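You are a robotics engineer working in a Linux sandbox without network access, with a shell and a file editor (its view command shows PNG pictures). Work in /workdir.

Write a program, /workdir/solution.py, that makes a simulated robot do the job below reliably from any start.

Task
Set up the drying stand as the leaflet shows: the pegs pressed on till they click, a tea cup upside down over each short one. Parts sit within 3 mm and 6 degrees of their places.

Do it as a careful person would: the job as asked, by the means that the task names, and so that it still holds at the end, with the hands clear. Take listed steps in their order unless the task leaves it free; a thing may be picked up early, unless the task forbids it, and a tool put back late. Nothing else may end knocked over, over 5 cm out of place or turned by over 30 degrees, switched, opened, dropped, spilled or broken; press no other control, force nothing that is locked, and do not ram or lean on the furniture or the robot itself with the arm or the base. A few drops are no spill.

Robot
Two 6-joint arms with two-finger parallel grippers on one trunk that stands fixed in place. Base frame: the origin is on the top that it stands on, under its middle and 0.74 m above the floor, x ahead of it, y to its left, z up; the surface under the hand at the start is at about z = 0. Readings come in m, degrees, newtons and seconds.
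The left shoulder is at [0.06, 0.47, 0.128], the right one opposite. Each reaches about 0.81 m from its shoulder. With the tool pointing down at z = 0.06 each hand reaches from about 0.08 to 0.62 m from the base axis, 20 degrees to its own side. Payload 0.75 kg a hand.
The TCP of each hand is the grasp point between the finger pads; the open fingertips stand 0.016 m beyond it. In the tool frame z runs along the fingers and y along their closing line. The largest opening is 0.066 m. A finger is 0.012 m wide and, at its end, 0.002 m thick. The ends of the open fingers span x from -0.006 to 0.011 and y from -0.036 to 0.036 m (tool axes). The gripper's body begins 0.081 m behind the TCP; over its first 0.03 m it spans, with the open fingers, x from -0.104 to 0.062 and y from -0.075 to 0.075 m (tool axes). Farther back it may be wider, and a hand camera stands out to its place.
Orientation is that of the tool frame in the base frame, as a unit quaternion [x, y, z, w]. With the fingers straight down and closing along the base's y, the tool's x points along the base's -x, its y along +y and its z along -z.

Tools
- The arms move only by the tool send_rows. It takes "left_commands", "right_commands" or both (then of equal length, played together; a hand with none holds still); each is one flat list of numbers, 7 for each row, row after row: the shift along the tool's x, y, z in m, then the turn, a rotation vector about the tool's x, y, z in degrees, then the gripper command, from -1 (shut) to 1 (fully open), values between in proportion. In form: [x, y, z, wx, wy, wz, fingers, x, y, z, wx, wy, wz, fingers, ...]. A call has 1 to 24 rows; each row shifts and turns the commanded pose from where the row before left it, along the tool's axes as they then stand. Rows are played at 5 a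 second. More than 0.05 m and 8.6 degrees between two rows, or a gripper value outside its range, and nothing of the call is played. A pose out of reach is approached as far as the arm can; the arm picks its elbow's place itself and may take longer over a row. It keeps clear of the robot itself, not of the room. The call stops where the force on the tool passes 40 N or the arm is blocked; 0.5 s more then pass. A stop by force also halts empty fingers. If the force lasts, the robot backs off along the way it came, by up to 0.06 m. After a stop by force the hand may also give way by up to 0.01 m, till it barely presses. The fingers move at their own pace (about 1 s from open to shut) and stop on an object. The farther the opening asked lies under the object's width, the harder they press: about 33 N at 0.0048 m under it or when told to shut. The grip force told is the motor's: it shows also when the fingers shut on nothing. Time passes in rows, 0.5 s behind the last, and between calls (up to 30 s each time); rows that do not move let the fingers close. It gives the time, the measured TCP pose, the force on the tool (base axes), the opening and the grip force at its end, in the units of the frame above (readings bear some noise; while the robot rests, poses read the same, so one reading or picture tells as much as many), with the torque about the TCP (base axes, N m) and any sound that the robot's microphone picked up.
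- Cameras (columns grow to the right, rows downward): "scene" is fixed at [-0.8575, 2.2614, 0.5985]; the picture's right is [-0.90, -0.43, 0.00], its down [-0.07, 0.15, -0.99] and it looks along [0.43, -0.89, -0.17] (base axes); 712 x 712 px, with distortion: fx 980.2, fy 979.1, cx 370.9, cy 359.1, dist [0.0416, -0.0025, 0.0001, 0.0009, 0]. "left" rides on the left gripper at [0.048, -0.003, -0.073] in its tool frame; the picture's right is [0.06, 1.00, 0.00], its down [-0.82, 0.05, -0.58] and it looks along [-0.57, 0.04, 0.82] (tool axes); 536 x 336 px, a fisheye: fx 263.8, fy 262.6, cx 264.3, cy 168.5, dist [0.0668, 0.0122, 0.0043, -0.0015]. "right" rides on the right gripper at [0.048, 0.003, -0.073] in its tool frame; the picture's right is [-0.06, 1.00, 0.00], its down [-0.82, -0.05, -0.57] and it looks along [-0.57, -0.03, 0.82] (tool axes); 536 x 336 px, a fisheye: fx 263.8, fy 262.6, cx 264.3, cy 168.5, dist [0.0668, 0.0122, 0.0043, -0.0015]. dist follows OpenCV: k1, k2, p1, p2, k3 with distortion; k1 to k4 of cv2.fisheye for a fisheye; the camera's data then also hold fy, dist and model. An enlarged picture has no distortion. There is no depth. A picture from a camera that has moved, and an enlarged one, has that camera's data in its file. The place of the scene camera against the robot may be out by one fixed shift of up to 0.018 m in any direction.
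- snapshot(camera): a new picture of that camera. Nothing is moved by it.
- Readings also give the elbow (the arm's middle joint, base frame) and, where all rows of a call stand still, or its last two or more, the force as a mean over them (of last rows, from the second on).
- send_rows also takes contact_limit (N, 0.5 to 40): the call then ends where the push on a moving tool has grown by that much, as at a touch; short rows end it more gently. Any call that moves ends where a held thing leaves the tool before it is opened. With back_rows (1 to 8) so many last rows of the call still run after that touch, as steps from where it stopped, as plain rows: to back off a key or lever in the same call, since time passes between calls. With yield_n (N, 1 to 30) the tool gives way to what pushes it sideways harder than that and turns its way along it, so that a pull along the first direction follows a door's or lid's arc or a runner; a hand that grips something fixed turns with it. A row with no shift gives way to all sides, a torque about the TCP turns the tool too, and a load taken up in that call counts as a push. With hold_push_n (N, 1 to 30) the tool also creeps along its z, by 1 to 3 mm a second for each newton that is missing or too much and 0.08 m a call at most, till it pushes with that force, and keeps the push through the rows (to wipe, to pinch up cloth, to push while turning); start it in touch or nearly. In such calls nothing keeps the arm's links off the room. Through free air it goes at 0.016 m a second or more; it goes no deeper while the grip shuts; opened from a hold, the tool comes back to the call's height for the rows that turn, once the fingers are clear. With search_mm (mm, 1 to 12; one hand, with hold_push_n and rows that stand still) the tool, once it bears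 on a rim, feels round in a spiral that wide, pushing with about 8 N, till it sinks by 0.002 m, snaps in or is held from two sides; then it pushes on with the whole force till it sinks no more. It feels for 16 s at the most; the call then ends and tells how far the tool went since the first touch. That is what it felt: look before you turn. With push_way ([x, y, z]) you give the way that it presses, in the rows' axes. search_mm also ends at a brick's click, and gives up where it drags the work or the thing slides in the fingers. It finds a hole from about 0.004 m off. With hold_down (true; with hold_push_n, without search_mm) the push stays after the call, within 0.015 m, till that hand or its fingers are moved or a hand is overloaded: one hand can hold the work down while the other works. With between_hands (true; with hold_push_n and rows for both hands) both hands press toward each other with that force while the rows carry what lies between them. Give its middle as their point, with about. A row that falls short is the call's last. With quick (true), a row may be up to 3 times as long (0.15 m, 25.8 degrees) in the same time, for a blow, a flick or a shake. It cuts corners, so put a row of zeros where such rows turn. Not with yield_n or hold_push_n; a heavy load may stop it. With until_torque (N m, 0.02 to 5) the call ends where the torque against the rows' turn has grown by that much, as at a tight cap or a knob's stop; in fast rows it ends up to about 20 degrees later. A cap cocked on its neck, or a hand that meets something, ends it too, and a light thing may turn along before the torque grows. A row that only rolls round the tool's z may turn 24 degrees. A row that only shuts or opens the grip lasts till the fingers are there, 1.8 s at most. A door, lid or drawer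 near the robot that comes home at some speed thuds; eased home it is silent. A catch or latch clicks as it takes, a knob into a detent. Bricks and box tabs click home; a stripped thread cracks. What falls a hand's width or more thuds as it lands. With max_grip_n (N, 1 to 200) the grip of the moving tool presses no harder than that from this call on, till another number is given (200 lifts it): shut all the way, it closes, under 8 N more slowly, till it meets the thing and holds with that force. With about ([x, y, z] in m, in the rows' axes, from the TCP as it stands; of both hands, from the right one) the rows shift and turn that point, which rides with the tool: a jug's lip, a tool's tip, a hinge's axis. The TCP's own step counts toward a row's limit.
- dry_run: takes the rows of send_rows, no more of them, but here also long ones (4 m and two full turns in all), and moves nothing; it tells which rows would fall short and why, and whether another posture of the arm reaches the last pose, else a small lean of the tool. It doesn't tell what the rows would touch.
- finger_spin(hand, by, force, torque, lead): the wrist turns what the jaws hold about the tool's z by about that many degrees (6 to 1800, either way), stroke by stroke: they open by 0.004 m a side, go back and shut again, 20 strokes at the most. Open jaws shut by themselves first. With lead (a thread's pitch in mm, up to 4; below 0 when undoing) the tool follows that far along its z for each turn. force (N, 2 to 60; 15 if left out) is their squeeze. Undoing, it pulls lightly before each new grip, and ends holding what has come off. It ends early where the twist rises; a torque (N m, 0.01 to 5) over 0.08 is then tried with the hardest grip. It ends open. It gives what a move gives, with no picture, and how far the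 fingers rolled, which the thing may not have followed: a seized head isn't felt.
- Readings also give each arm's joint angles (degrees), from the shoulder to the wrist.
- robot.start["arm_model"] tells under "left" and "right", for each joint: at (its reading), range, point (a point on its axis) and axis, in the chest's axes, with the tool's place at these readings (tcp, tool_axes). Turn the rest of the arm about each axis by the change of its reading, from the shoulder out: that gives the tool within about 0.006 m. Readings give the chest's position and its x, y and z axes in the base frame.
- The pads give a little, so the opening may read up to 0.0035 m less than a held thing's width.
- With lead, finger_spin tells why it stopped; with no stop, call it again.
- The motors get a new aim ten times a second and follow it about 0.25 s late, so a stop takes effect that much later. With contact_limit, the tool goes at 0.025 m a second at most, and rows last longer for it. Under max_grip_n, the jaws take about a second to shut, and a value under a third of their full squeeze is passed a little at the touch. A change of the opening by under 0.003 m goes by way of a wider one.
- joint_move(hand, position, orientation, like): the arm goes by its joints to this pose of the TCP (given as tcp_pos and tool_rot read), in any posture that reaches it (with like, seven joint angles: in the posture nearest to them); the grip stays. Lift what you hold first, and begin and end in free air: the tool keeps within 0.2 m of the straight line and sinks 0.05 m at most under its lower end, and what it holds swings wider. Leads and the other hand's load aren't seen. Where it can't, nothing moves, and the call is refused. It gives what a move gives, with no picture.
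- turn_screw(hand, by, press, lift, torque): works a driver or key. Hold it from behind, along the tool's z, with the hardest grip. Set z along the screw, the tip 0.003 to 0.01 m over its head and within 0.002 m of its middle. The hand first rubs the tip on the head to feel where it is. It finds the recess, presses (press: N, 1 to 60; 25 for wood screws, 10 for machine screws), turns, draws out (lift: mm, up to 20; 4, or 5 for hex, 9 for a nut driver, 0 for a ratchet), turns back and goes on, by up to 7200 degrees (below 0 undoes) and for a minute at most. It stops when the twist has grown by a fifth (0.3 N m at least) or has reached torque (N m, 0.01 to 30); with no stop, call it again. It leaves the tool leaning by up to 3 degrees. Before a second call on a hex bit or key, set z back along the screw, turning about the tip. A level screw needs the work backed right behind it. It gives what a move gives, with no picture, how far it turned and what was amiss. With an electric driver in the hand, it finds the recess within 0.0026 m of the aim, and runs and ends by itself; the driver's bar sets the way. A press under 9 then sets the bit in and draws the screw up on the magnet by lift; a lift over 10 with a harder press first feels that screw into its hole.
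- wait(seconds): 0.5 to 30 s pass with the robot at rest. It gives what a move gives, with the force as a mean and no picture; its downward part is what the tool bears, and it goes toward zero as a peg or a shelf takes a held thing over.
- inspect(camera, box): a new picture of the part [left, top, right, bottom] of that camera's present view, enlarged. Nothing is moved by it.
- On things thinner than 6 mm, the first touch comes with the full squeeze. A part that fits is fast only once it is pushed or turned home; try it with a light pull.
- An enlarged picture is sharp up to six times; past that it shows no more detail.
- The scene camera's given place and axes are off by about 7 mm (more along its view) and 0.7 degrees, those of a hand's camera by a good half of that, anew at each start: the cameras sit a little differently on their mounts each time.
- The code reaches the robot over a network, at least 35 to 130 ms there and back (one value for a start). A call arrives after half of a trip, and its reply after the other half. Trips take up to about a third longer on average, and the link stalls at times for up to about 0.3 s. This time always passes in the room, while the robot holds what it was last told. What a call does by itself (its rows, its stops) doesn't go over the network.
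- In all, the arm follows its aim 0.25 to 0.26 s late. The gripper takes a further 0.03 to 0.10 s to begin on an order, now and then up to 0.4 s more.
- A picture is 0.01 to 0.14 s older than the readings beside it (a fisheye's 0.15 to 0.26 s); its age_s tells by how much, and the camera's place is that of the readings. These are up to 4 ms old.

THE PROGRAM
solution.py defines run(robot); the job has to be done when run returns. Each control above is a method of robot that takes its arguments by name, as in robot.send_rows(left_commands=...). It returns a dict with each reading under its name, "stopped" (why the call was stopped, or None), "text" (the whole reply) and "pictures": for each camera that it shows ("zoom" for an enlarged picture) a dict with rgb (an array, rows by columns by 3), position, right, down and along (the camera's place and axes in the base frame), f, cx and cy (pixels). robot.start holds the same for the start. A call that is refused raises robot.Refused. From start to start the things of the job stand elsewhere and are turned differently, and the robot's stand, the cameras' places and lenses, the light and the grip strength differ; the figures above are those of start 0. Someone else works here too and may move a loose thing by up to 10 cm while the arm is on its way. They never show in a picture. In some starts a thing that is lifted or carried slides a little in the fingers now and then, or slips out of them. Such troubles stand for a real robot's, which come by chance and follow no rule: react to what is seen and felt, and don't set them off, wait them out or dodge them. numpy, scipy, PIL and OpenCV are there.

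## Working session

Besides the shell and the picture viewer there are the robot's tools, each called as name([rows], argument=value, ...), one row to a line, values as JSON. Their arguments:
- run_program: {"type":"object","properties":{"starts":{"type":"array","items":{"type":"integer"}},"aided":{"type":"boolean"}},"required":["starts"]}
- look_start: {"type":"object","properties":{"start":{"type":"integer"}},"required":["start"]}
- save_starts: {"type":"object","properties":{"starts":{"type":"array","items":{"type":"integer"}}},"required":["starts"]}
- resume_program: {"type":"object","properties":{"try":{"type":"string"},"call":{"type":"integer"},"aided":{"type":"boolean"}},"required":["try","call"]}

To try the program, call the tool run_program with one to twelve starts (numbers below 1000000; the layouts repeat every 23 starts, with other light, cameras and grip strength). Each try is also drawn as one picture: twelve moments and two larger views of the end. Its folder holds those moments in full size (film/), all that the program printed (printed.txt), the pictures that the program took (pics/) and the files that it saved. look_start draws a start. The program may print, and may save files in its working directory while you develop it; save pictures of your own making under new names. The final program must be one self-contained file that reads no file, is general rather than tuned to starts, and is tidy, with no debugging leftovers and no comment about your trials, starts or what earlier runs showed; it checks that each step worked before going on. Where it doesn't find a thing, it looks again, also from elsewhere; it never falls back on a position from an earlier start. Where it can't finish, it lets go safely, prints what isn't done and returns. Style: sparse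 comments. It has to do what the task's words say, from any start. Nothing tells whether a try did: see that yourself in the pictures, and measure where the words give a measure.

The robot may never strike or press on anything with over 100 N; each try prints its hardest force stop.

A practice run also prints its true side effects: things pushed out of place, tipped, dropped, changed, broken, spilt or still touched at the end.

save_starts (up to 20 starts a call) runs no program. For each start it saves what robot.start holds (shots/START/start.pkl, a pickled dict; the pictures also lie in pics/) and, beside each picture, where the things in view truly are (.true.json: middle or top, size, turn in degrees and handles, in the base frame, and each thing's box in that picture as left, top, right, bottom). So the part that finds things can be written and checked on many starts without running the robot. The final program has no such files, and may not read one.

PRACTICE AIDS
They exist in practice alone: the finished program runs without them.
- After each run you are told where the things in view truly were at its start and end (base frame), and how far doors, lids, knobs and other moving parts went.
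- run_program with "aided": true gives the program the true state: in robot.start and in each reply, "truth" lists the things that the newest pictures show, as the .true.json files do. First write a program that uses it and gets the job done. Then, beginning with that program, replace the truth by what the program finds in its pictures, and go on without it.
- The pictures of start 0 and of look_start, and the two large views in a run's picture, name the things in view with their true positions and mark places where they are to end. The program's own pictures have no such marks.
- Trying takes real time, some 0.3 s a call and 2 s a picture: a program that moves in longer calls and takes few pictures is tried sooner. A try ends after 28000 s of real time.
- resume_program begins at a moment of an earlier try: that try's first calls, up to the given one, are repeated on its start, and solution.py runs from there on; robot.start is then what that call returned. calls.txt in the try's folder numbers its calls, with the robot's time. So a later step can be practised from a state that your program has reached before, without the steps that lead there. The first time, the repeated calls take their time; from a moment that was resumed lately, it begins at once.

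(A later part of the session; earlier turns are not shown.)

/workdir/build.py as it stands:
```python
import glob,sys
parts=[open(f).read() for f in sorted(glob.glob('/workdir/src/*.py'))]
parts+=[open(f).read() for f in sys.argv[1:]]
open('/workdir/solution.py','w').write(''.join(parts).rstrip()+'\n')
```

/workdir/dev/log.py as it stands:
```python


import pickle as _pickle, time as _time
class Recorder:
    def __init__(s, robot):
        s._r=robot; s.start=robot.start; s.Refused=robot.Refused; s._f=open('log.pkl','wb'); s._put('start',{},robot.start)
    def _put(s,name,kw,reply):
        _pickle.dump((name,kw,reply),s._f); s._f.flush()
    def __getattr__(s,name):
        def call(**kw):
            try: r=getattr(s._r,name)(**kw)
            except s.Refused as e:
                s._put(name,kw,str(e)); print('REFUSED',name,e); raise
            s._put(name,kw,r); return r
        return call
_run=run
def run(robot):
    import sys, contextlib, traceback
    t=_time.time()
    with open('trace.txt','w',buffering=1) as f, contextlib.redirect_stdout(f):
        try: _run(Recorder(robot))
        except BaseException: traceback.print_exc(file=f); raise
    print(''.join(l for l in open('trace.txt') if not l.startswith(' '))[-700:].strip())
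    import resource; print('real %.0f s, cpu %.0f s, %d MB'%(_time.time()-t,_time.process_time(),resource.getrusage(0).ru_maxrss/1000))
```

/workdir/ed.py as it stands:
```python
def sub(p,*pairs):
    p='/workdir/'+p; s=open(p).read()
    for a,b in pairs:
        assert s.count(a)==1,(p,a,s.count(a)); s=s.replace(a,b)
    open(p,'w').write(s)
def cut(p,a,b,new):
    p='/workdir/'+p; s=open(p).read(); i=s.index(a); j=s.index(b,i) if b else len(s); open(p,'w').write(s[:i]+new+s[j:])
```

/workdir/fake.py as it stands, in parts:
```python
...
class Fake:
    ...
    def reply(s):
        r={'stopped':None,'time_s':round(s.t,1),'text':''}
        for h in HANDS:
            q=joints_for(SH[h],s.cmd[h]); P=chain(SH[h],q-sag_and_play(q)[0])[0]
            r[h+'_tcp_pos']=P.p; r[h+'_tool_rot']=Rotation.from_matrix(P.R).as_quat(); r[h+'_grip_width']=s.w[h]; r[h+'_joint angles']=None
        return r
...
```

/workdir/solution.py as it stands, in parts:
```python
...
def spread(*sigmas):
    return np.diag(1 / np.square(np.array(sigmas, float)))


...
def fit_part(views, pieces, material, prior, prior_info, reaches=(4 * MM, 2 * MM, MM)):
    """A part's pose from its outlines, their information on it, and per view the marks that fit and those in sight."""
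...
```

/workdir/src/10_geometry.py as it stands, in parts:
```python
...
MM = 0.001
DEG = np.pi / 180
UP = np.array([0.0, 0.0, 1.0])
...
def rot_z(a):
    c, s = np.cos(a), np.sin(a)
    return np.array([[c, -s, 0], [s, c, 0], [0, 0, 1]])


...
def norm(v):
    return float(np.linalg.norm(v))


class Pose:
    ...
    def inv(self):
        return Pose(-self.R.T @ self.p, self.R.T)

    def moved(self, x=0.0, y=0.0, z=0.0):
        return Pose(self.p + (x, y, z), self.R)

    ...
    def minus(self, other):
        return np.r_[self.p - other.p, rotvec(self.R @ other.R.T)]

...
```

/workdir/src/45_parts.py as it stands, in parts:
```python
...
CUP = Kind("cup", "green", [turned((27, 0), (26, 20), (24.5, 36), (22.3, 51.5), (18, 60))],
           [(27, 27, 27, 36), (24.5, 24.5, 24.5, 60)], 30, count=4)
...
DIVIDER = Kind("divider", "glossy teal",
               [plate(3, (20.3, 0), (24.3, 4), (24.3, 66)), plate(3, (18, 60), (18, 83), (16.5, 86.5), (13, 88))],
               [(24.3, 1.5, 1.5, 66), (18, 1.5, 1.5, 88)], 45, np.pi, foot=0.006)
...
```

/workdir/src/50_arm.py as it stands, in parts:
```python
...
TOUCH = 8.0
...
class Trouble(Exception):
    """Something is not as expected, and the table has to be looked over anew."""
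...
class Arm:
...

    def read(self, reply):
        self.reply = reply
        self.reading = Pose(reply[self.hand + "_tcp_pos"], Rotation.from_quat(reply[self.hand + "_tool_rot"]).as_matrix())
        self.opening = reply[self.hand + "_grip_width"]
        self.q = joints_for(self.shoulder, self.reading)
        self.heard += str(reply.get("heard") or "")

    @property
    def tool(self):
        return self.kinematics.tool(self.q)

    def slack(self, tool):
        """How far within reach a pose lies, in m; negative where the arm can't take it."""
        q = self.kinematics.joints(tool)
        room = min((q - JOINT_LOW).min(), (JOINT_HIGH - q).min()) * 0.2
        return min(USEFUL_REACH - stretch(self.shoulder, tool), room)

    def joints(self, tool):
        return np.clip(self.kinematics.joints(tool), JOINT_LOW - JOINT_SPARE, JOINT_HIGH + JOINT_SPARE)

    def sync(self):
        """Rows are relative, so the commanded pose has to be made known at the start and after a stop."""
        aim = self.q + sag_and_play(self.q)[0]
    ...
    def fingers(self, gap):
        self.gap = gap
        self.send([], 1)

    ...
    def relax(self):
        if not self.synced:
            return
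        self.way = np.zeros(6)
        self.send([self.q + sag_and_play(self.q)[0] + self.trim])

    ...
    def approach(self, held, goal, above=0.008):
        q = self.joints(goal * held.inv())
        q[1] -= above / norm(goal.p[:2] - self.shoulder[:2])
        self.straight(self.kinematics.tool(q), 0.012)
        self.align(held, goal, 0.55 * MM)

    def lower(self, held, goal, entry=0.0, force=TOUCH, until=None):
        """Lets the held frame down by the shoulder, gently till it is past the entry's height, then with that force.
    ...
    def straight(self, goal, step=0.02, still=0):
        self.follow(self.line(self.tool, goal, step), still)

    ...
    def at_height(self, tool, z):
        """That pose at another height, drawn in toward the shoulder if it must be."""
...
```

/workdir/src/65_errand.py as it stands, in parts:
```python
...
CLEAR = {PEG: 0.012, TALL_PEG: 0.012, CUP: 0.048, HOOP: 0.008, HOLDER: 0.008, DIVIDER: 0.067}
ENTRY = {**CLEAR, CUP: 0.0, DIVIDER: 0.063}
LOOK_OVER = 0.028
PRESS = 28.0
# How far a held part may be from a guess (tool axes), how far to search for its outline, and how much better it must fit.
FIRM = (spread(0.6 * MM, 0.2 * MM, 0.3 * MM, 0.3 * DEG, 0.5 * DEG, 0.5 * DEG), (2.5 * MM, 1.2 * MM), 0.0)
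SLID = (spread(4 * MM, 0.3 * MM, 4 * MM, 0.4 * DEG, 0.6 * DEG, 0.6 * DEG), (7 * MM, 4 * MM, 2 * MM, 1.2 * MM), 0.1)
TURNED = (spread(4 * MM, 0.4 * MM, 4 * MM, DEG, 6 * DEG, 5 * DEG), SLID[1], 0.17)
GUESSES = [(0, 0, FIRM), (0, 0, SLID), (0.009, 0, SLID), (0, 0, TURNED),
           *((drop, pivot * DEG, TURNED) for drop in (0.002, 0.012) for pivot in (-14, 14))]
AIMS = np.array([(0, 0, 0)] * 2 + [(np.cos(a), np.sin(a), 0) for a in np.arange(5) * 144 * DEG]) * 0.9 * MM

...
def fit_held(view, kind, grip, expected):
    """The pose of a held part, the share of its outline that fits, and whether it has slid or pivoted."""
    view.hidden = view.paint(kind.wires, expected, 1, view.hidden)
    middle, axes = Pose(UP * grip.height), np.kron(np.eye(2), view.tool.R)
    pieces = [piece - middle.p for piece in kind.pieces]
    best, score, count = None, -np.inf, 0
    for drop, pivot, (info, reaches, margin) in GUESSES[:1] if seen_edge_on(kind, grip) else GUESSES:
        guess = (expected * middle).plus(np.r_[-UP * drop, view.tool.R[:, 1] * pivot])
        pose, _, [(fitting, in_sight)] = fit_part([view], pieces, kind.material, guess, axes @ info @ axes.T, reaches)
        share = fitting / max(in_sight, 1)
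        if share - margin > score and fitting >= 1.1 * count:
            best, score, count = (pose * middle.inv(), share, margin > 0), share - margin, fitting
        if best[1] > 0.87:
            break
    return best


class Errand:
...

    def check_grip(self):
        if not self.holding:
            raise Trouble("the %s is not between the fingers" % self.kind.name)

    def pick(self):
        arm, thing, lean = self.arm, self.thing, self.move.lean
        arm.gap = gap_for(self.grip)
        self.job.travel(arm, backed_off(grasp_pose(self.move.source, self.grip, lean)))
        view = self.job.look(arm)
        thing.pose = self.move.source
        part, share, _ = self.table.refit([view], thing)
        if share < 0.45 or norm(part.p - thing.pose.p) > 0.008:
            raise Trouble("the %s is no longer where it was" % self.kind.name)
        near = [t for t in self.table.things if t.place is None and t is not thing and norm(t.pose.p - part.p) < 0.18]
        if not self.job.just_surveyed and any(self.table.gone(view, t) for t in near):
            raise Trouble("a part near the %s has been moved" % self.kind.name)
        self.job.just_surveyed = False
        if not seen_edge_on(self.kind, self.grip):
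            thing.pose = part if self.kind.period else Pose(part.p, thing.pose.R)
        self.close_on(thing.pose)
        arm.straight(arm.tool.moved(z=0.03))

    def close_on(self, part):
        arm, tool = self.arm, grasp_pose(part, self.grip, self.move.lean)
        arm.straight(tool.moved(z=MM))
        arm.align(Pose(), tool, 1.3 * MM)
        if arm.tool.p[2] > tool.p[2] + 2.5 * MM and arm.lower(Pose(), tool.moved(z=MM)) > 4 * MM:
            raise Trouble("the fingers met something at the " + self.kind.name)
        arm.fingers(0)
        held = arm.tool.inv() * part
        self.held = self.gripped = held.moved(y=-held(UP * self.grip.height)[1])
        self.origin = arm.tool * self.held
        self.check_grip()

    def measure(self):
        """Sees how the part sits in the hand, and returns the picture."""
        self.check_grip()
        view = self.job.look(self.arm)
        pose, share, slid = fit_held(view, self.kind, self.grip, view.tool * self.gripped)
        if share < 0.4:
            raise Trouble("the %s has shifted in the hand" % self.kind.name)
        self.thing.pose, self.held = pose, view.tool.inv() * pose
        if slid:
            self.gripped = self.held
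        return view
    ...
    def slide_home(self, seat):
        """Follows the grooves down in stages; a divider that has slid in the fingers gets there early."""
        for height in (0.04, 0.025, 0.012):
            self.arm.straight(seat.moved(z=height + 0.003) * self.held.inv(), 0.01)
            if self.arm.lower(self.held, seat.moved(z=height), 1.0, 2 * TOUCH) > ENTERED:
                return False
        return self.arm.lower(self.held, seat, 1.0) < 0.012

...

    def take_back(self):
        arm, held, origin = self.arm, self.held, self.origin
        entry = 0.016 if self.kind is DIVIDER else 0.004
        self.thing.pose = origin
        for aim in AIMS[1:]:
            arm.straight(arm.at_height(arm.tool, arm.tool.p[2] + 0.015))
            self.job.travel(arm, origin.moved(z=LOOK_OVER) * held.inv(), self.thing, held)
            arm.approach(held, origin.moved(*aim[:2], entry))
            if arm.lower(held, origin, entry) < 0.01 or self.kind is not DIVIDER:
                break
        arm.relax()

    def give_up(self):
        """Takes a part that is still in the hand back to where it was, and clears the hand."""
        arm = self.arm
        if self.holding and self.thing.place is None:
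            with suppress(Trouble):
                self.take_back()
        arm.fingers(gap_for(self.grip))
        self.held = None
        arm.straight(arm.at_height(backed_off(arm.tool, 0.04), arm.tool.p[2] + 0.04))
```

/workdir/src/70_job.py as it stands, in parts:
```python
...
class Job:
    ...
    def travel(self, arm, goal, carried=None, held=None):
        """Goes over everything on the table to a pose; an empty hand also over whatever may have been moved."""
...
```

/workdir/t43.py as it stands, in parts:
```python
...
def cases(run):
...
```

```bash
cd /workdir && export OMP_NUM_THREADS=1 OPENBLAS_NUM_THREADS=1; python - <<'E'
from ed import *
sub('src/65_errand.py',
("# How far a held part may be from a guess (tool axes), how far to search for its outline, and how much better it must fit.",
 "# How far a held part may be from a guess (y: the closing line, z: its own), how far to search, how much better it must fit."),
("0.3 * DEG, 0.5 * DEG, 0.5 * DEG), (2.5 * MM","0.2 * DEG, 0.5 * DEG, 2 * DEG), (2.5 * MM"),
("0.4 * DEG, 0.6 * DEG, 0.6 * DEG), (7 * MM","0.2 * DEG, 0.6 * DEG, 2 * DEG), (7 * MM"),
("4 * MM, DEG, 6 * DEG, 5 * DEG), SLID","4 * MM, 0.5 * DEG, 6 * DEG, 5 * DEG), SLID"),
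("""    middle, axes = Pose(UP * grip.height), np.kron(np.eye(2), view.tool.R)
""","""    closing, upright = view.tool.R[:, 1], expected.R[:, 2]
    middle, axes = Pose(UP * grip.height), np.kron(np.eye(2), np.c_[np.cross(closing, upright), closing, upright])
"""),
("view.tool.R[:, 1] * pivot])","closing * pivot])"),
("AIMS = np.array([(0, 0, 0)] * 2 + [(np.cos(a), np.sin(a), 0) for a in np.arange(5) * 144 * DEG]) * 0.9 * MM",
 "AIMS = [np.zeros(3)] * 2 + [rot_z(i * 144 * DEG)[:, 0] * (0.9 + 0.2 * i) * MM for i in range(5)]"),
("LOOK_OVER = 0.028\n","LOOK_OVER = 0.028\nLIFT = 0.045\n"),
("""    @property
    def holding(self):
        width = self.grip.width
        return self.held is not None and max(width - 0.006, 0.0008) < self.arm.opening < width + 0.002

    def check_grip(self):
        if not self.holding:
""","""    def check_grip(self):
        if not max(self.grip.width - 0.006, EMPTY) < self.arm.opening < self.grip.width + 0.002:
"""),
("""        arm.straight(arm.tool.moved(z=0.03))

""","""        self.lift()

"""),
("""        arm.fingers(0)
        held = arm.tool.inv() * part
        self.held = self.gripped = held.moved(y=-held(UP * self.grip.height)[1])
        self.origin = arm.tool * self.held
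        self.check_grip()
""","""        arm.fingers(0)
        self.check_grip()
        held = arm.tool.inv() * part
        self.held = self.gripped = held.moved(y=-held(UP * self.grip.height)[1])
        self.origin = arm.tool * self.held

    def lift(self):
        \"\"\"Lifts the part and makes sure of the grip before carrying it anywhere.\"\"\"
        arm = self.arm
        opening, squeeze = arm.opening, arm.squeeze
        arm.straight(arm.at_height(arm.tool, arm.tool.p[2] + LIFT))
        if arm.squeeze < squeeze / 2:
            arm.fingers(0)
        if abs(arm.opening - opening) > 1.3 * MM:
            raise Trouble("the %s slipped as it was lifted" % self.kind.name)
"""),
("        if self.holding and self.thing.place is None:","        if self.held is not None and arm.opening > EMPTY and self.thing.place is None:"),
)
cut('src/65_errand.py','    def take_back(self):','    def give_up(','''    def take_back(self):
        """Sets the part down where it was; the divider has to find the slot in its stand."""
        arm, held, origin = self.arm, self.held, self.origin
        self.thing.pose = origin
        if norm((arm.tool * held).p[:2] - origin.p[:2]) > 0.01:
            arm.straight(arm.at_height(arm.tool, arm.tool.p[2] + 0.015))
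            self.job.travel(arm, origin.moved(z=LIFT) * held.inv(), self.thing, held)
        if self.kind is DIVIDER:
            for aim in AIMS[1:]:
                arm.approach(held, origin.moved(*aim[:2], STAND_DEPTH))
                if arm.lower(held, origin, STAND_DEPTH) < 0.01:
                    break
                arm.straight(arm.tool.moved(z=0.015))
        else:
            arm.lower(held, origin, ALL_THE_WAY)
        arm.relax()

''')
sub('src/65_errand.py',("seat.moved(z=height), 1.0, 2 * TOUCH)","seat.moved(z=height), ALL_THE_WAY, 2 * TOUCH)"),("seat, 1.0) < 0.012","seat, ALL_THE_WAY) < 0.012"),
("ENTRY = {**CLEAR, CUP: 0.0, DIVIDER: 0.063}\n","ENTRY = {**CLEAR, CUP: 0.0, DIVIDER: 0.063}\nSTAND_DEPTH = 0.016\nALL_THE_WAY = 1.0\n"),
("PRESS = 28.0\n","PRESS = 28.0\nEMPTY = 0.0008\n"))
sub('src/50_arm.py',("""        self.opening = reply[self.hand + "_grip_width"]\n""","""        self.opening, self.squeeze = reply[self.hand + "_grip_width"], reply[self.hand + "_gripper_force"]\n"""))
sub('fake.py',("r[h+'_joint angles']=None","r[h+'_joint angles']=None; r[h+'_gripper_force']=0"))
E
cat > t53.py <<'E'
exec(open('t43.py').read().split("if __name__")[0])
S=collections.defaultdict(list)
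for name,kind,grip,view,exp in cases(sys.argv[1]):
    v=view(); pose,share,slid=fit_held(v,kind,grip,exp); m=Pose(UP*grip.height); y=v.tool.R[:,1]; A=np.c_[np.cross(y,exp.R[:,2]),y,exp.R[:,2]]
    d=((pose*m).minus(exp*m).reshape(2,3)@A).ravel()*([1e3]*3+[1/DEG]*3)
    S[kind.name,round(grip.turn/DEG)].append(np.r_[d,share])
    if abs(d[5])>1.5 and kind.period or slid or share<0.55: print(name,kind.name,round(grip.turn/DEG),d.round(1),'%.2f'%share,slid)
np.set_printoptions(precision=2)
for k,v in S.items():
    v=np.array(v); print(k,len(v),'med',np.median(v,0),'mad',1.48*np.median(np.abs(v-np.median(v,0)),0))
E
python t53.py 016
```

```text
start71 hoop 90 [-0.1 -0.   0.   0.   0.   1.5] 1.00 False
start73 cup 0 [-0.1  0.3 -5.3 -0.   0.  -0.2] 0.72 True
start75 hoop 90 [ 0.4  0.3 -0.5  0.2 -0.5  6.1] 0.90 False
start75 divider 0 [ 1.1  0.5  0.  -0.4 -0.1 -2.4] 0.73 False
start75 divider 0 [ 1.2  0.5  0.  -0.4 -0.1 -2.4] 0.76 False
start78 hoop 90 [ 0.9 -0.1 -0.3  0.  -0.5 -5.8] 0.92 False
start78 hoop 90 [ 0.6  0.1  0.1  0.2 -0.4 -7.6] 0.96 False
start78 hoop 90 [-0.7 -0.4 -0.3 -0.3  0.4 -3.9] 0.69 False
start78 hoop 90 [-0.9 -0.4 -0.1 -0.3  0.3 -4.3] 0.69 False
start78 hoop 90 [-1.1 -0.5 -0.1 -0.3  0.5 -3.7] 0.69 False
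start78 hoop 90 [-0.9 -0.4 -0.1 -0.3  0.4 -4.4] 0.68 False
start78 hoop 90 [-0.9 -0.5 -0.1 -0.3  0.4 -4. ] 0.71 False
start78 hoop 90 [-0.5 -0.1 -0.9 -0.1  0.3 -4.4] 0.70 False
start78 spoon holder 0 [ 0.5 -0.2 -6.5  0.   0.3  0.6] 0.94 True
start80 hoop 90 [ 0.5  0.3 -0.6  0.3 -0.2 -5.8] 0.96 False
start80 hoop 90 [ 0.5  0.3 -0.6  0.3 -0.3 -5.8] 0.98 False
start80 hoop 90 [-0.1  0.3 -0.6  0.3 -0.3 -5.4] 0.94 False
start80 hoop 90 [-0.2  0.3 -0.5  0.3 -0.3 -5.2] 0.94 False
start80 hoop 90 [ 0.5  0.3 -0.7  0.3 -0.2 -5.5] 0.99 False
start80 hoop 90 [-0.   0.4 -0.4  0.3 -0.2 -6.8] 0.90 False
start80 hoop 90 [ 0.1  0.4 -0.4  0.3 -0.2 -6. ] 1.00 False
start80 hoop 90 [ 0.7  0.4 -0.8  0.4 -0.1 -6.2] 0.92 False
start81 hoop 0 [-0.6 -0.2 -0.2 -0.2  0.3  1.7] 1.00 False
start81 hoop 0 [-0.7 -1.1  8.2 -0.5 -0.   2. ] 0.73 True
start81 hoop 0 [ 0.5  0.1  0.1  0.1 -0.3 -2.2] 0.88 False
('short peg', 0) 54 med [-0.31  0.22 -0.11  0.01 -0.17 -0.03  0.9 ] mad [0.6  0.22 0.18 0.14 0.32 0.22 0.07]
('cup', 0) 52 med [ 0.05  0.24 -0.14 -0.04 -0.14  0.06  0.77] mad [0.31 0.25 0.34 0.1  0.29 0.7  0.1 ]
('hoop', 90) 65 med [ 0.12  0.04 -0.13  0.02 -0.09 -0.03  0.93] mad [0.59 0.29 0.42 0.22 0.4  0.45 0.11]
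('spoon holder', 0) 13 med [-0.13  0.35  0.07 -0.02  0.18  0.09  0.79] mad [0.52 0.23 0.62 0.07 0.34 0.17 0.16]
('divider', 90) 3 med [-0.17  0.27 -0.14  0.15 -0.06 -0.36  0.96] mad [0.75 0.06 0.13 0.17 0.22 0.45 0.02]
('tall peg', 0) 13 med [ 0.31  0.25 -0.21 -0.02  0.02 -0.18  0.75] mad [0.7  0.34 0.06 0.1  0.21 0.26 0.03]
('divider', 0) 10 med [-0.03  0.32 -0.16  0.1   0.01 -0.4   0.8 ] mad [0.42 0.3  0.26 0.37 0.11 0.2  0.06]
('hoop', 0) 9 med [-0.34  0.08  0.12  0.08 -0.    0.35  0.99] mad [0.78 0.36 0.32 0.37 0.45 0.81 0.02]
```

```bash
cd /workdir && export OMP_NUM_THREADS=1 OPENBLAS_NUM_THREADS=1; python - <<'E'
from ed import *
cut('src/65_errand.py','FIRM = (','GUESSES =','''FIRM = ((0.6 * MM, 0.2 * MM, 0.3 * MM, 0.2 * DEG, 0.5 * DEG), (2.5 * MM, 1.2 * MM), 0.0)
SLID = ((4 * MM, 0.3 * MM, 4 * MM, 0.2 * DEG, 0.6 * DEG), (7 * MM, 4 * MM, 2 * MM, 1.2 * MM), 0.1)
TURNED = ((4 * MM, 0.4 * MM, 4 * MM, 0.5 * DEG, 6 * DEG), SLID[1], 0.17)
''')
sub('src/65_errand.py',
("    best, score, count = None, -np.inf, 0\n    for drop, pivot, (info, reaches, margin) in","    twist = (2.5 if grip.turn else 0.5) * DEG\n    best, score, count = None, -np.inf, 0\n    for drop, pivot, (sigmas, reaches, margin) in"),
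("        pose, _, [(fitting, in_sight)] = fit_part([view], pieces, kind.material, guess, axes @ info @ axes.T, reaches)",
 "        info = axes @ spread(*sigmas, twist) @ axes.T\n        pose, _, [(fitting, in_sight)] = fit_part([view], pieces, kind.material, guess, info, reaches)"),
("arm.straight(arm.at_height(arm.tool, arm.tool.p[2] + LIFT))","arm.straight(arm.tool.moved(z=LIFT))"))
E
python t53.py 015 | cut -c1-140; python build.py dev/trace.py dev/log.py && python -c "import ast;ast.parse(open('/workdir/solution.py').read())"; grep -A32 "PLAN divider" runs/016_start75/trace.txt | grep -v "slab marks\|travel" | cut -c1-105 | awk '/align/{a=$0;next} {if(a)print a; a=""; print}'
```

```text
start47 short peg 0 [-3.9  0.1 -6.1  0.2 -7.9  0. ] 0.89 True
start47 hoop 90 [ 1.3  0.1 -0.8  0.1 -0.2  3.9] 1.00 False
start47 spoon holder 0 [-0.2  0.  -6.6 -0.   0.5  0.1] 0.93 True
start54 hoop 90 [-0.8 -0.2 -0.2 -0.1  0.4  5.4] 0.96 False
start54 hoop 90 [ 0.6  0.2 -0.1  0.2 -0.3 -6.2] 0.94 False
start57 hoop 90 [ 0.1  0.3 -1.6  0.3  0.3  2.7] 0.98 False
start63 cup 0 [-0.5 -0.1 -5.8  0.  -0.1 -0. ] 0.94 True
start64 divider 0 [-0.1  0.4  0.  -0.1 -0.1  1.9] 0.84 False
start66 cup 0 [-0.3  0.4 -3.6 -0.  -0.2  0. ] 0.83 True
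start66 spoon holder 0 [-0.2  0.3 -4.3 -0.2 -0.2  0.3] 0.96 True
start67 hoop 90 [ 0.3  0.6 -0.6  0.5 -0.2 -4. ] 0.74 False
start67 spoon holder 0 [ 0.3  0.6 -4.  -0.1  0.4  0.3] 0.82 True
start70 short peg 0 [ -3.    0.2 -13.2  -0.1  -8.   -0.1] 0.96 True
('short peg', 0) 53 med [-0.24  0.16 -0.14  0.07 -0.23 -0.    0.89] mad [0.5  0.19 0.08 0.1  0.38 0.01 0.07]
('cup', 0) 50 med [ 0.12  0.24 -0.32 -0.01 -0.15 -0.    0.82] mad [0.37 0.17 0.21 0.09 0.24 0.03 0.08]
('hoop', 90) 46 med [-0.09  0.13 -0.16  0.1   0.01  0.05  0.97] mad [0.54 0.18 0.29 0.13 0.36 0.27 0.03]
('hoop', 0) 7 med [ 0.06  0.19 -0.04  0.19 -0.07 -0.15  0.99] mad [0.19 0.36 0.06 0.37 0.16 0.19 0.02]
('spoon holder', 0) 14 med [-0.03  0.31 -0.61 -0.04  0.01  0.07  0.9 ] mad [0.33 0.24 0.83 0.07 0.24 0.25 0.04]
('divider', 0) 15 med [ 0.32  0.23 -0.06 -0.07 -0.11  0.09  0.76] mad [0.34 0.16 0.19 0.12 0.22 0.41 0.1 ]
('tall peg', 0) 13 med [ 0.37  0.27 -0.26 -0.02 -0.02  0.    0.74] mad [0.24 0.27 0.16 0.12 0.18 0.01 0.05]
('divider', 90) 3 med [ 1.11  0.2  -0.51  0.13 -0.15  0.33  0.99] mad [0.04 0.19 0.03 0.13 0.13 0.08 0.  ]
 PLAN divider left cost 1.3 lean -28 turn 0 [0.14  0.126 0.006] tilt 0 -> 0 [ 0.336 -0.08   0.023] 735.9
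 refit divider None 1 [ 1.   0.1 -0.   0.   0.   0.6] 0.97 142
 refit tall peg None 1 [ 0.5 -0.1 -0.  -0.   0.  -7.1] 0.97 147
   align [-0.5 -0.6 -1.1 -0.2 -0.2 -0.2] -2.3 N 
 fingers 0.000 -> 0.0022
 inhand [-1.1  0.8 -0.2 -0.2 -0.1  1.1] [(37/50)] 0.0022
  slab error [ 0.2 -0.1] None
   align [ 1.1 -1.1 10.  -1.1 -0.5 -0.1] -16.8 N 
   lower [ 1.1 -1.1 17.  -1.1 -0.5 -0.1] -16.8 N 
   lower [ 1.4 -0.9  6.6 -0.4 -0.1  0. ] 2.6 N 
   lower [ 2.2 -2.   6.7 -0.8 -0.   0.1] 7.5 N 
   lower [ 2.2 -1.5  6.3 -0.7 -0.1 -0.1] 10.5 N 
MISSED divider [ 2.2 -1.5 61.3 -0.7 -0.1 -0.1] 
 inhand [-0.1  0.  -0.   0.  -0.  -0.1] [(37/51)] 0.0022
  slab error [-0.1  0.4] None
```

run_program(starts=[82,83,84,85,86,88,89,90,91,92,93,100])

```text
start 82: the program ran to its end; ended at 793 s after 455 calls; force stops 0; side effects: none; picture: runs/017_start82/film.png
truly, at the start (base frame, m): 
truly, at the end (base frame, m): stone slab middle [0.379, -0.2, 0.016], turned -89.0 degrees; small tea cup middle [0.428, -0.237, 0.05], turned -142.0 degrees; saucer hoop middle [0.334, -0.109, 0.058], turned 91.0 degrees; small tea cup middle [0.43, -0.315, 0.05], turned 163.0 degrees; saucer hoop middle [0.336, -0.181, 0.058], turned 91.0 degrees; small tea cup middle [0.426, -0.158, 0.05], turned -93.0 degrees; saucer hoop middle [0.333, -0.073, 0.058], turned 91.0 degrees; small tea cup middle [0.424, -0.082, 0.05], turned -111.0 degrees; saucer hoop middle [0.335, -0.144, 0.058], turned 91.0 degrees; spoon holder middle [0.338, -0.247, 0.055], turned -88.0 degrees; teal divider middle [0.338, -0.247, 0.068], turned 2.0 degrees; tall flask peg middle [0.341, -0.322, 0.076], turned 23.0 degrees; clear housing middle [0.338, 0.345, 0.049], turned 90.0 degrees; clear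 housing middle [0.243, 0.345, 0.049], turned 90.0 degrees; flow knob middle [0.238, 0.435, 0.013], turned -90.0 degrees; yellow drain cap middle [0.238, 0.495, 0.011], turned -90.0 degrees
MISSED tall peg [ 0.5  1.4 11.7  0.4 -0.1 -0.1] 
MISSED tall peg [ 0.7  1.9 11.6  0.3 -0.6 -0.1] 
MISSED tall peg [ 1.8  1.9 11.9  0.4 -1.  -0. ] 
MISSED tall peg [-0.9  0.1 11.8 -0.  -0.1 -0.5] 
The drying stand is set up.
real 1769 s, cpu 104 s, 198 MB

start 83: the program ran to its end; ended at 879 s after 447 calls; force stops 0; side effects: none; picture: runs/017_start83/film.png
truly, at the start (base frame, m): 
truly, at the end (base frame, m): stone slab middle [0.353, -0.237, 0.016], turned -100.0 degrees; small tea cup middle [0.38, -0.36, 0.05], turned -65.0 degrees; saucer hoop middle [0.315, -0.21, 0.058], turned -100.0 degrees; small tea cup middle [0.421, -0.129, 0.05], turned 146.0 degrees; saucer hoop middle [0.328, -0.139, 0.058], turned -100.0 degrees; small tea cup middle [0.393, -0.283, 0.05], turned -101.0 degrees; saucer hoop middle [0.334, -0.104, 0.058], turned -100.0 degrees; small tea cup middle [0.407, -0.206, 0.05], turned -92.0 degrees; saucer hoop middle [0.321, -0.174, 0.058], turned 80.0 degrees; spoon holder middle [0.303, -0.275, 0.055], turned -100.0 degrees; teal divider middle [0.303, -0.275, 0.068], turned -10.0 degrees; tall flask peg middle [0.291, -0.35, 0.075], turned 81.0 degrees; yellow drain cap middle [0.238, 0.445, 0.011], turned -90.0 degrees; clear housing middle [0.243, 0.295, 0.049], turned 90.0 degrees; filter base middle [0.373, 0.54, 0.027], turned -90.0 degrees; clear housing middle [0.433, 0.295, 0.049], turned 90.0 degrees
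Looking again: the short peg is not between the fingers
The drying stand is set up.
real 1792 s, cpu 109 s, 245 MB

start 84: the program ran to its end; ended at 913 s after 486 calls; force stops 0; side effects: none; picture: runs/017_start84/film.png
truly, at the start (base frame, m): 
truly, at the end (base frame, m): stone slab middle [0.363, -0.065, 0.016], turned -87.0 degrees; small tea cup middle [0.404, 0.055, 0.05], turned -134.0 degrees; saucer hoop middle [0.321, -0.048, 0.058], turned 93.0 degrees; small tea cup middle [0.417, -0.178, 0.05], turned 111.0 degrees; saucer hoop middle [0.316, 0.024, 0.058], turned 93.0 degrees; small tea cup middle [0.41, -0.023, 0.05], turned 143.0 degrees; saucer hoop middle [0.314, 0.06, 0.058], turned 93.0 degrees; small tea cup middle [0.413, -0.101, 0.05], turned -47.0 degrees; saucer hoop middle [0.318, -0.012, 0.058], turned -87.0 degrees; spoon holder middle [0.324, -0.114, 0.055], turned -87.0 degrees; teal divider middle [0.324, -0.115, 0.068], turned 3.0 degrees; tall flask peg middle [0.328, -0.19, 0.075], turned -46.0 degrees; swan neck spout middle [0.286, 0.36, 0.078], turned 0.0 degrees; small slotted block middle [0.255, 0.222, 0.01], turned -76.0 degrees
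MISSED short peg [ 1.   1.  11.4  0.2 -0.4 -0. ] 
MISSED short peg [ 0.2  1.5 11.6  0.3 -0.4  0.1] 
MISSED spoon holder [ 0.3  0.9  6.8  0.4 -0.2 -0.1] 
The drying stand is set up.
real 1850 s, cpu 110 s, 201 MB

start 85: the program ran to its end; ended at 735 s after 387 calls; force stops 0; side effects: none; picture: runs/017_start85/film.png
truly, at the start (base frame, m): 
truly, at the end (base frame, m): stone slab middle [0.34, -0.139, 0.016], turned -86.0 degrees; small tea cup middle [0.396, -0.253, 0.05], turned -76.0 degrees; saucer hoop middle [0.295, -0.085, 0.058], turned -87.0 degrees; small tea cup middle [0.38, -0.018, 0.05], turned 173.0 degrees; saucer hoop middle [0.292, -0.049, 0.058], turned -86.0 degrees; small tea cup middle [0.39, -0.174, 0.05], turned 4.0 degrees; saucer hoop middle [0.297, -0.121, 0.058], turned -87.0 degrees; small tea cup middle [0.384, -0.096, 0.05], turned 9.0 degrees; saucer hoop middle [0.29, -0.014, 0.058], turned -87.0 degrees; spoon holder middle [0.301, -0.187, 0.055], turned -86.0 degrees; teal divider middle [0.301, -0.186, 0.068], turned 4.0 degrees; tall flask peg middle [0.306, -0.263, 0.075], turned -15.0 degrees; clear housing middle [0.338, 0.345, 0.049], turned 90.0 degrees; clear housing middle [0.243, 0.345, 0.049], turned 90.0 degrees; flow knob middle [0.238, 0.435, 0.013], turned -90.0 degrees; yellow drain cap middle [0.238, 0.495, 0.011], turned -90.0 degrees
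MISSED spoon holder [ 0.6  1.7  9.1  0.5 -0.4  0.5] 
MISSED spoon holder [ 1.1  0.4  8.   0.4 -0.3 -0.2] 
MISSED spoon holder [ 0.3  0.8  8.2  0.5 -0.3 -0.4] 
The drying stand is set up.
real 1610 s, cpu 98 s, 199 MB

start 86: the program ran to its end; ended at 701 s after 377 calls; force stops 0; side effects: none; picture: runs/017_start86/film.png
truly, at the start (base frame, m): 
truly, at the end (base frame, m): stone slab middle [0.385, -0.087, 0.016], turned -88.0 degrees; small tea cup middle [0.432, -0.046, 0.05], turned 117.0 degrees; saucer hoop middle [0.341, -0.033, 0.058], turned 92.0 degrees; small tea cup middle [0.429, 0.032, 0.05], turned -33.0 degrees; saucer hoop middle [0.342, -0.068, 0.058], turned 92.0 degrees; small tea cup middle [0.434, -0.124, 0.05], turned 118.0 degrees; saucer hoop middle [0.34, 0.04, 0.058], turned -88.0 degrees; small tea cup middle [0.435, -0.201, 0.05], turned 147.0 degrees; saucer hoop middle [0.341, 0.004, 0.058], turned -88.0 degrees; spoon holder middle [0.344, -0.134, 0.055], turned -88.0 degrees; teal divider middle [0.344, -0.135, 0.068], turned 2.0 degrees; tall flask peg middle [0.347, -0.21, 0.075], turned -92.0 degrees; clear housing middle [0.243, 0.445, 0.049], turned 90.0 degrees; clear housing middle [0.338, 0.445, 0.049], turned 90.0 degrees; swan neck spout middle [0.286, 0.36, 0.078], turned 0.0 degrees; clear housing middle [0.433, 0.445, 0.049], turned 90.0 degrees
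MISSED hoop [ 1.6 -0.8  6.1 -0.6 -0.2  0. ] 
The drying stand is set up.
real 1532 s, cpu 94 s, 197 MB

start 88: the program ran to its end; ended at 929 s after 477 calls; force stops 0; side effects: none; picture: runs/017_start88/film.png
truly, at the start (base frame, m): 
truly, at the end (base frame, m): stone slab middle [0.361, -0.08, 0.016], turned -84.0 degrees; small tea cup middle [0.414, -0.114, 0.05], turned -115.0 degrees; saucer hoop middle [0.305, 0.043, 0.058], turned 96.0 degrees; small tea cup middle [0.396, 0.043, 0.05], turned -26.0 degrees; saucer hoop middle [0.309, 0.008, 0.058], turned -83.0 degrees; small tea cup middle [0.404, -0.035, 0.05], turned 134.0 degrees; saucer hoop middle [0.317, -0.064, 0.058], turned -83.0 degrees; small tea cup middle [0.422, -0.191, 0.05], turned -23.0 degrees; saucer hoop middle [0.313, -0.029, 0.058], turned 96.0 degrees; spoon holder middle [0.325, -0.13, 0.055], turned 96.0 degrees; teal divider middle [0.325, -0.13, 0.068], turned 6.0 degrees; tall flask peg middle [0.333, -0.205, 0.076], turned -64.0 degrees; clear housing middle [0.243, 0.445, 0.049], turned 90.0 degrees; clear housing middle [0.338, 0.445, 0.049], turned 90.0 degrees; swan neck spout middle [0.286, 0.36, 0.078], turned 0.0 degrees; clear housing middle [0.433, 0.445, 0.049], turned 90.0 degrees
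Looking again: the hoop didn't stay in its place
MISSED tall peg [-1.2 -1.5 11.3 -0.  -0.1  0. ] 
The drying stand is set up.
real 1856 s, cpu 106 s, 207 MB

start 89: the program ran to its end; ended at 809 s after 457 calls; force stops 0; side effects: none; picture: runs/017_start89/film.png
truly, at the start (base frame, m): 
truly, at the end (base frame, m): stone slab middle [0.347, -0.167, 0.016], turned -86.0 degrees; small tea cup middle [0.387, -0.047, 0.05], turned -125.0 degrees; saucer hoop middle [0.297, -0.042, 0.058], turned 94.0 degrees; small tea cup middle [0.392, -0.124, 0.05], turned 167.0 degrees; saucer hoop middle [0.303, -0.149, 0.058], turned -86.0 degrees; small tea cup middle [0.401, -0.28, 0.05], turned -19.0 degrees; saucer hoop middle [0.299, -0.077, 0.058], turned 94.0 degrees; small tea cup middle [0.397, -0.202, 0.05], turned -2.0 degrees; saucer hoop middle [0.301, -0.114, 0.058], turned -86.0 degrees; spoon holder middle [0.308, -0.215, 0.055], turned -87.0 degrees; teal divider middle [0.308, -0.216, 0.068], turned 3.0 degrees; tall flask peg middle [0.312, -0.291, 0.075], turned -166.0 degrees; clear housing middle [0.338, 0.345, 0.049], turned 90.0 degrees; clear housing middle [0.243, 0.345, 0.049], turned 90.0 degrees; flow knob middle [0.238, 0.435, 0.013], turned -90.0 degrees; yellow drain cap middle [0.238, 0.495, 0.011], turned -90.0 degrees
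MISSED short peg [ 1.6  1.3 11.4  0.1 -0.6 -0. ] 
MISSED hoop [ 0.3  0.5  5.8 -0.1  0.1 -0.1] 
MISSED hoop [ 0.2 -1.   5.5 -0.2  0.3 -0.1] 
MISSED hoop [ 0.9 -1.6  5.9 -0.5  0.   0.3] 
The drying stand is set up.
real 1752 s, cpu 95 s, 200 MB

start 90: the program ran to its end; ended at 964 s after 486 calls; force stops 0; side effects: none; picture: runs/017_start90/film.png
truly, at the start (base frame, m): 
truly, at the end (base frame, m): stone slab middle [0.405, -0.14, 0.016], turned -90.0 degrees; small tea cup middle [0.454, -0.258, 0.05], turned -74.0 degrees; saucer hoop middle [0.364, -0.048, 0.058], turned 90.0 degrees; small tea cup middle [0.454, -0.101, 0.05], turned 163.0 degrees; saucer hoop middle [0.363, -0.119, 0.058], turned -90.0 degrees; small tea cup middle [0.454, -0.179, 0.05], turned -89.0 degrees; saucer hoop middle [0.363, -0.012, 0.058], turned 90.0 degrees; small tea cup middle [0.454, -0.022, 0.05], turned -76.0 degrees; saucer hoop middle [0.364, -0.084, 0.058], turned -90.0 degrees; spoon holder middle [0.363, -0.185, 0.055], turned -90.0 degrees; teal divider middle [0.363, -0.185, 0.068], turned 0.0 degrees; tall flask peg middle [0.363, -0.262, 0.075], turned -110.0 degrees; clear housing middle [0.338, 0.345, 0.049], turned 90.0 degrees; clear housing middle [0.243, 0.345, 0.049], turned 90.0 degrees; flow knob middle [0.238, 0.435, 0.013], turned -90.0 degrees; yellow drain cap middle [0.238, 0.495, 0.011], turned -90.0 degrees
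MISSED short peg [ 1.3  1.2 12.3  0.3 -0.8  0.5] 
Looking again: the cup is no longer where it was
MISSED hoop [ 0.1 -1.9  6.  -0.6 -0.   0. ] 
The drying stand is set up.
real 1930 s, cpu 120 s, 210 MB

start 91: the program ran to its end; ended at 919 s after 478 calls; force stops 0; side effects: none; picture: runs/017_start91/film.png
truly, at the start (base frame, m): 
truly, at the end (base frame, m): stone slab middle [0.387, -0.115, 0.016], turned -91.0 degrees; small tea cup middle [0.435, -0.153, 0.05], turned 56.0 degrees; saucer hoop middle [0.346, -0.022, 0.058], turned 89.0 degrees; small tea cup middle [0.436, -0.075, 0.05], turned 145.0 degrees; saucer hoop middle [0.345, -0.058, 0.058], turned 89.0 degrees; small tea cup middle [0.435, 0.003, 0.05], turned -65.0 degrees; saucer hoop middle [0.346, -0.094, 0.058], turned 89.0 degrees; small tea cup middle [0.434, -0.232, 0.05], turned 122.0 degrees; saucer hoop middle [0.347, 0.014, 0.058], turned -90.0 degrees; spoon holder middle [0.344, -0.16, 0.055], turned -91.0 degrees; teal divider middle [0.344, -0.159, 0.068], turned -1.0 degrees; tall flask peg middle [0.345, -0.235, 0.076], turned 97.0 degrees; clear housing middle [0.338, 0.395, 0.049], turned 90.0 degrees; clear housing middle [0.243, 0.395, 0.049], turned 90.0 degrees; swan neck spout middle [0.286, 0.31, 0.078], turned 0.0 degrees; clear housing middle [0.433, 0.395, 0.049], turned 90.0 degrees
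MISSED short peg [ 0.5  1.3 11.8  0.7 -0.8  0.1] 
MISSED short peg [ 1.3  0.4 11.4  0.3 -0.2  0.4] 
MISSED short peg [ 1.9  1.4 11.6  0.5 -0.9 -0.1] 
MISSED short peg [ 0.8  1.4 11.7  0.3 -0.6  0.2] 
Looking again: the cup is no longer where it was
The drying stand is set up.
real 1884 s, cpu 108 s, 211 MB

start 92: the program ran to its end; ended at 1608 s after 759 calls; force stops 1, the hardest at 40 N; side effects: none; picture: runs/017_start92/film.png
truly, at the start (base frame, m): 
truly, at the end (base frame, m): stone slab middle [0.376, -0.148, 0.016], turned -86.0 degrees; small tea cup middle [0.405, -0.359, 0.023], turned 110.0 degrees; saucer hoop middle [0.328, -0.06, 0.058], turned 94.0 degrees; small tea cup middle [0.414, -0.03, 0.05], turned -164.0 degrees; saucer hoop middle [0.332, -0.132, 0.058], turned 94.0 degrees; small tea cup middle [0.426, -0.182, 0.05], turned 4.0 degrees; saucer hoop middle [0.33, -0.096, 0.058], turned -86.0 degrees; small tea cup middle [0.431, -0.262, 0.05], turned -40.0 degrees; saucer hoop middle [0.326, -0.023, 0.058], turned -86.0 degrees; spoon holder middle [0.337, -0.197, 0.055], turned 94.0 degrees; teal divider middle [0.337, -0.197, 0.068], turned -176.0 degrees; short peg middle [0.421, -0.106, 0.044], turned -166.0 degrees; tall flask peg middle [0.343, -0.273, 0.075], turned -72.0 degrees; clear housing middle [0.338, 0.345, 0.049], turned 90.0 degrees; clear housing middle [0.243, 0.345, 0.049], turned 90.0 degrees; flow knob middle [0.238, 0.435, 0.013], turned -90.0 degrees
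MISSED short peg [ 0.5 -0.1 -0.  -0.  -0.2  0.1] 
Looking again: the right arm was stopped: stopped in row 8 (right hand): the held thing left the tool; the commanded pose is now the measured one
Looking again: a cup has not been found
MISSED hoop [-0.7 -1.2  5.4 -0.1 -0.2 -0.2] 
MISSED spoon holder [-0.6  1.   7.9  0.1 -0.2  0.2] 
Looking again: a cup is out of its place
Looking again: a cup has not been found
Not in place: 2 x cup
real 2779 s, cpu 190 s, 260 MB

start 93: the program ran to its end; ended at 1285 s after 659 calls; force stops 0; side effects: none; picture: runs/017_start93/film.png
truly, at the start (base frame, m): stone slab middle [0.387, -0.123, 0.016], turned -89.0 degrees; small tea cup middle [0.332, -0.367, 0.03], turned 104.0 degrees; saucer hoop middle [0.406, 0.25, 0.038], turned -92.0 degrees; small tea cup middle [0.277, -0.48, 0.03], turned 100.0 degrees; saucer hoop middle [0.331, 0.108, 0.038], turned -70.0 degrees; small tea cup middle [0.49, -0.359, 0.03], turned 73.0 degrees; saucer hoop middle [0.575, 0.157, 0.038], turned -110.0 degrees; small tea cup middle [0.446, -0.438, 0.03], turned 87.0 degrees; saucer hoop middle [0.43, 0.073, 0.038], turned -105.0 degrees; spoon holder middle [0.308, -0.579, 0.035], turned -42.0 degrees; teal divider middle [0.25, 0.166, 0.05], turned -54.0 degrees; short peg middle [0.178, 0.008, 0.024], turned -89.0 degrees; short peg middle [0.237, -0.203, 0.024], turned 98.0 degrees; short peg middle [0.12, -0.168, 0.024], turned 40.0 degrees; short peg middle [0.222, 0.078, 0.024], turned 51.0 degrees; tall flask peg middle [0.081, -0.325, 0.055], turned -109.0 degrees
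truly, at the end (base frame, m): stone slab middle [0.387, -0.123, 0.016], turned -89.0 degrees; small tea cup middle [0.434, -0.005, 0.05], turned -70.0 degrees; saucer hoop middle [0.344, -0.104, 0.058], turned 91.0 degrees; small tea cup middle [0.436, -0.238, 0.05], turned 134.0 degrees; saucer hoop middle [0.343, -0.032, 0.058], turned -89.0 degrees; small tea cup middle [0.434, -0.084, 0.05], turned 125.0 degrees; saucer hoop middle [0.344, 0.005, 0.058], turned -89.0 degrees; small tea cup middle [0.436, -0.161, 0.05], turned 116.0 degrees; saucer hoop middle [0.344, -0.067, 0.058], turned -89.0 degrees; spoon holder middle [0.345, -0.17, 0.055], turned 91.0 degrees; teal divider middle [0.345, -0.17, 0.068], turned 1.0 degrees; tall flask peg middle [0.347, -0.246, 0.075], turned -80.0 degrees; clear housing middle [0.338, 0.395, 0.049], turned 90.0 degrees; clear housing middle [0.433, 0.395, 0.049], turned 90.0 degrees; swan neck spout middle [0.286, 0.31, 0.078], turned 0.0 degrees; flow knob middle [0.238, 0.485, 0.013], turned -90.0 degrees
Looking again: the right arm was stopped: stopped in row 14 (right hand): the held thing left the tool; the commanded pose is now the measured one
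Looking again: the cup is no longer where it was
MISSED hoop [-0.9 -2.7 11.1 -0.5 -0.4 -0.3] 
MISSED hoop [ 0.4  2.9  6.7  0.2 -0.3  0. ] 
MISSED hoop [ 1.5 -5.1 11.  -0.9 -0.9 -0.7] 
MISSED hoop [ 1.2 -2.1 10.5 -0.2 -0.8 -0.9] 
MISSED hoop [-0.3  0.  10.7 -0.1 -0.6 -0.1] 
MISSED hoop [-0.6  0.2 10.6  0.  -0.6 -0.5] 
MISSED hoop [-0.6 -2.6 10.   0.2 -0.7 -0.7] 
Looking again: the hoop doesn't go into its place
The drying stand is set up.
real 2357 s, cpu 143 s, 252 MB

start 100: the program ran to its end; ended at 721 s after 380 calls; force stops 0; side effects: none; picture: runs/017_start100/film.png
truly, at the start (base frame, m): 
truly, at the end (base frame, m): stone slab middle [0.386, -0.077, 0.016], turned -92.0 degrees; small tea cup middle [0.431, -0.194, 0.05], turned 122.0 degrees; saucer hoop middle [0.347, 0.016, 0.058], turned 88.0 degrees; small tea cup middle [0.434, -0.038, 0.05], turned 136.0 degrees; saucer hoop middle [0.346, -0.02, 0.058], turned 88.0 degrees; small tea cup middle [0.433, -0.116, 0.05], turned 121.0 degrees; saucer hoop middle [0.345, -0.055, 0.058], turned 88.0 degrees; small tea cup middle [0.438, 0.039, 0.05], turned -38.0 degrees; saucer hoop middle [0.348, 0.053, 0.058], turned 88.0 degrees; spoon holder middle [0.343, -0.121, 0.055], turned -92.0 degrees; teal divider middle [0.343, -0.12, 0.068], turned 178.0 degrees; tall flask peg middle [0.341, -0.197, 0.075], turned 161.0 degrees; clear housing middle [0.338, 0.445, 0.049], turned 90.0 degrees; clear housing middle [0.243, 0.445, 0.049], turned 90.0 degrees; swan neck spout middle [0.286, 0.36, 0.078], turned 0.0 degrees; clear housing middle [0.433, 0.445, 0.049], turned 90.0 degrees
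MISSED hoop [ 0.1 -2.   4.  -0.5 -0.3  0.1] 
The drying stand is set up.
real 1562 s, cpu 94 s, 201 MB
```

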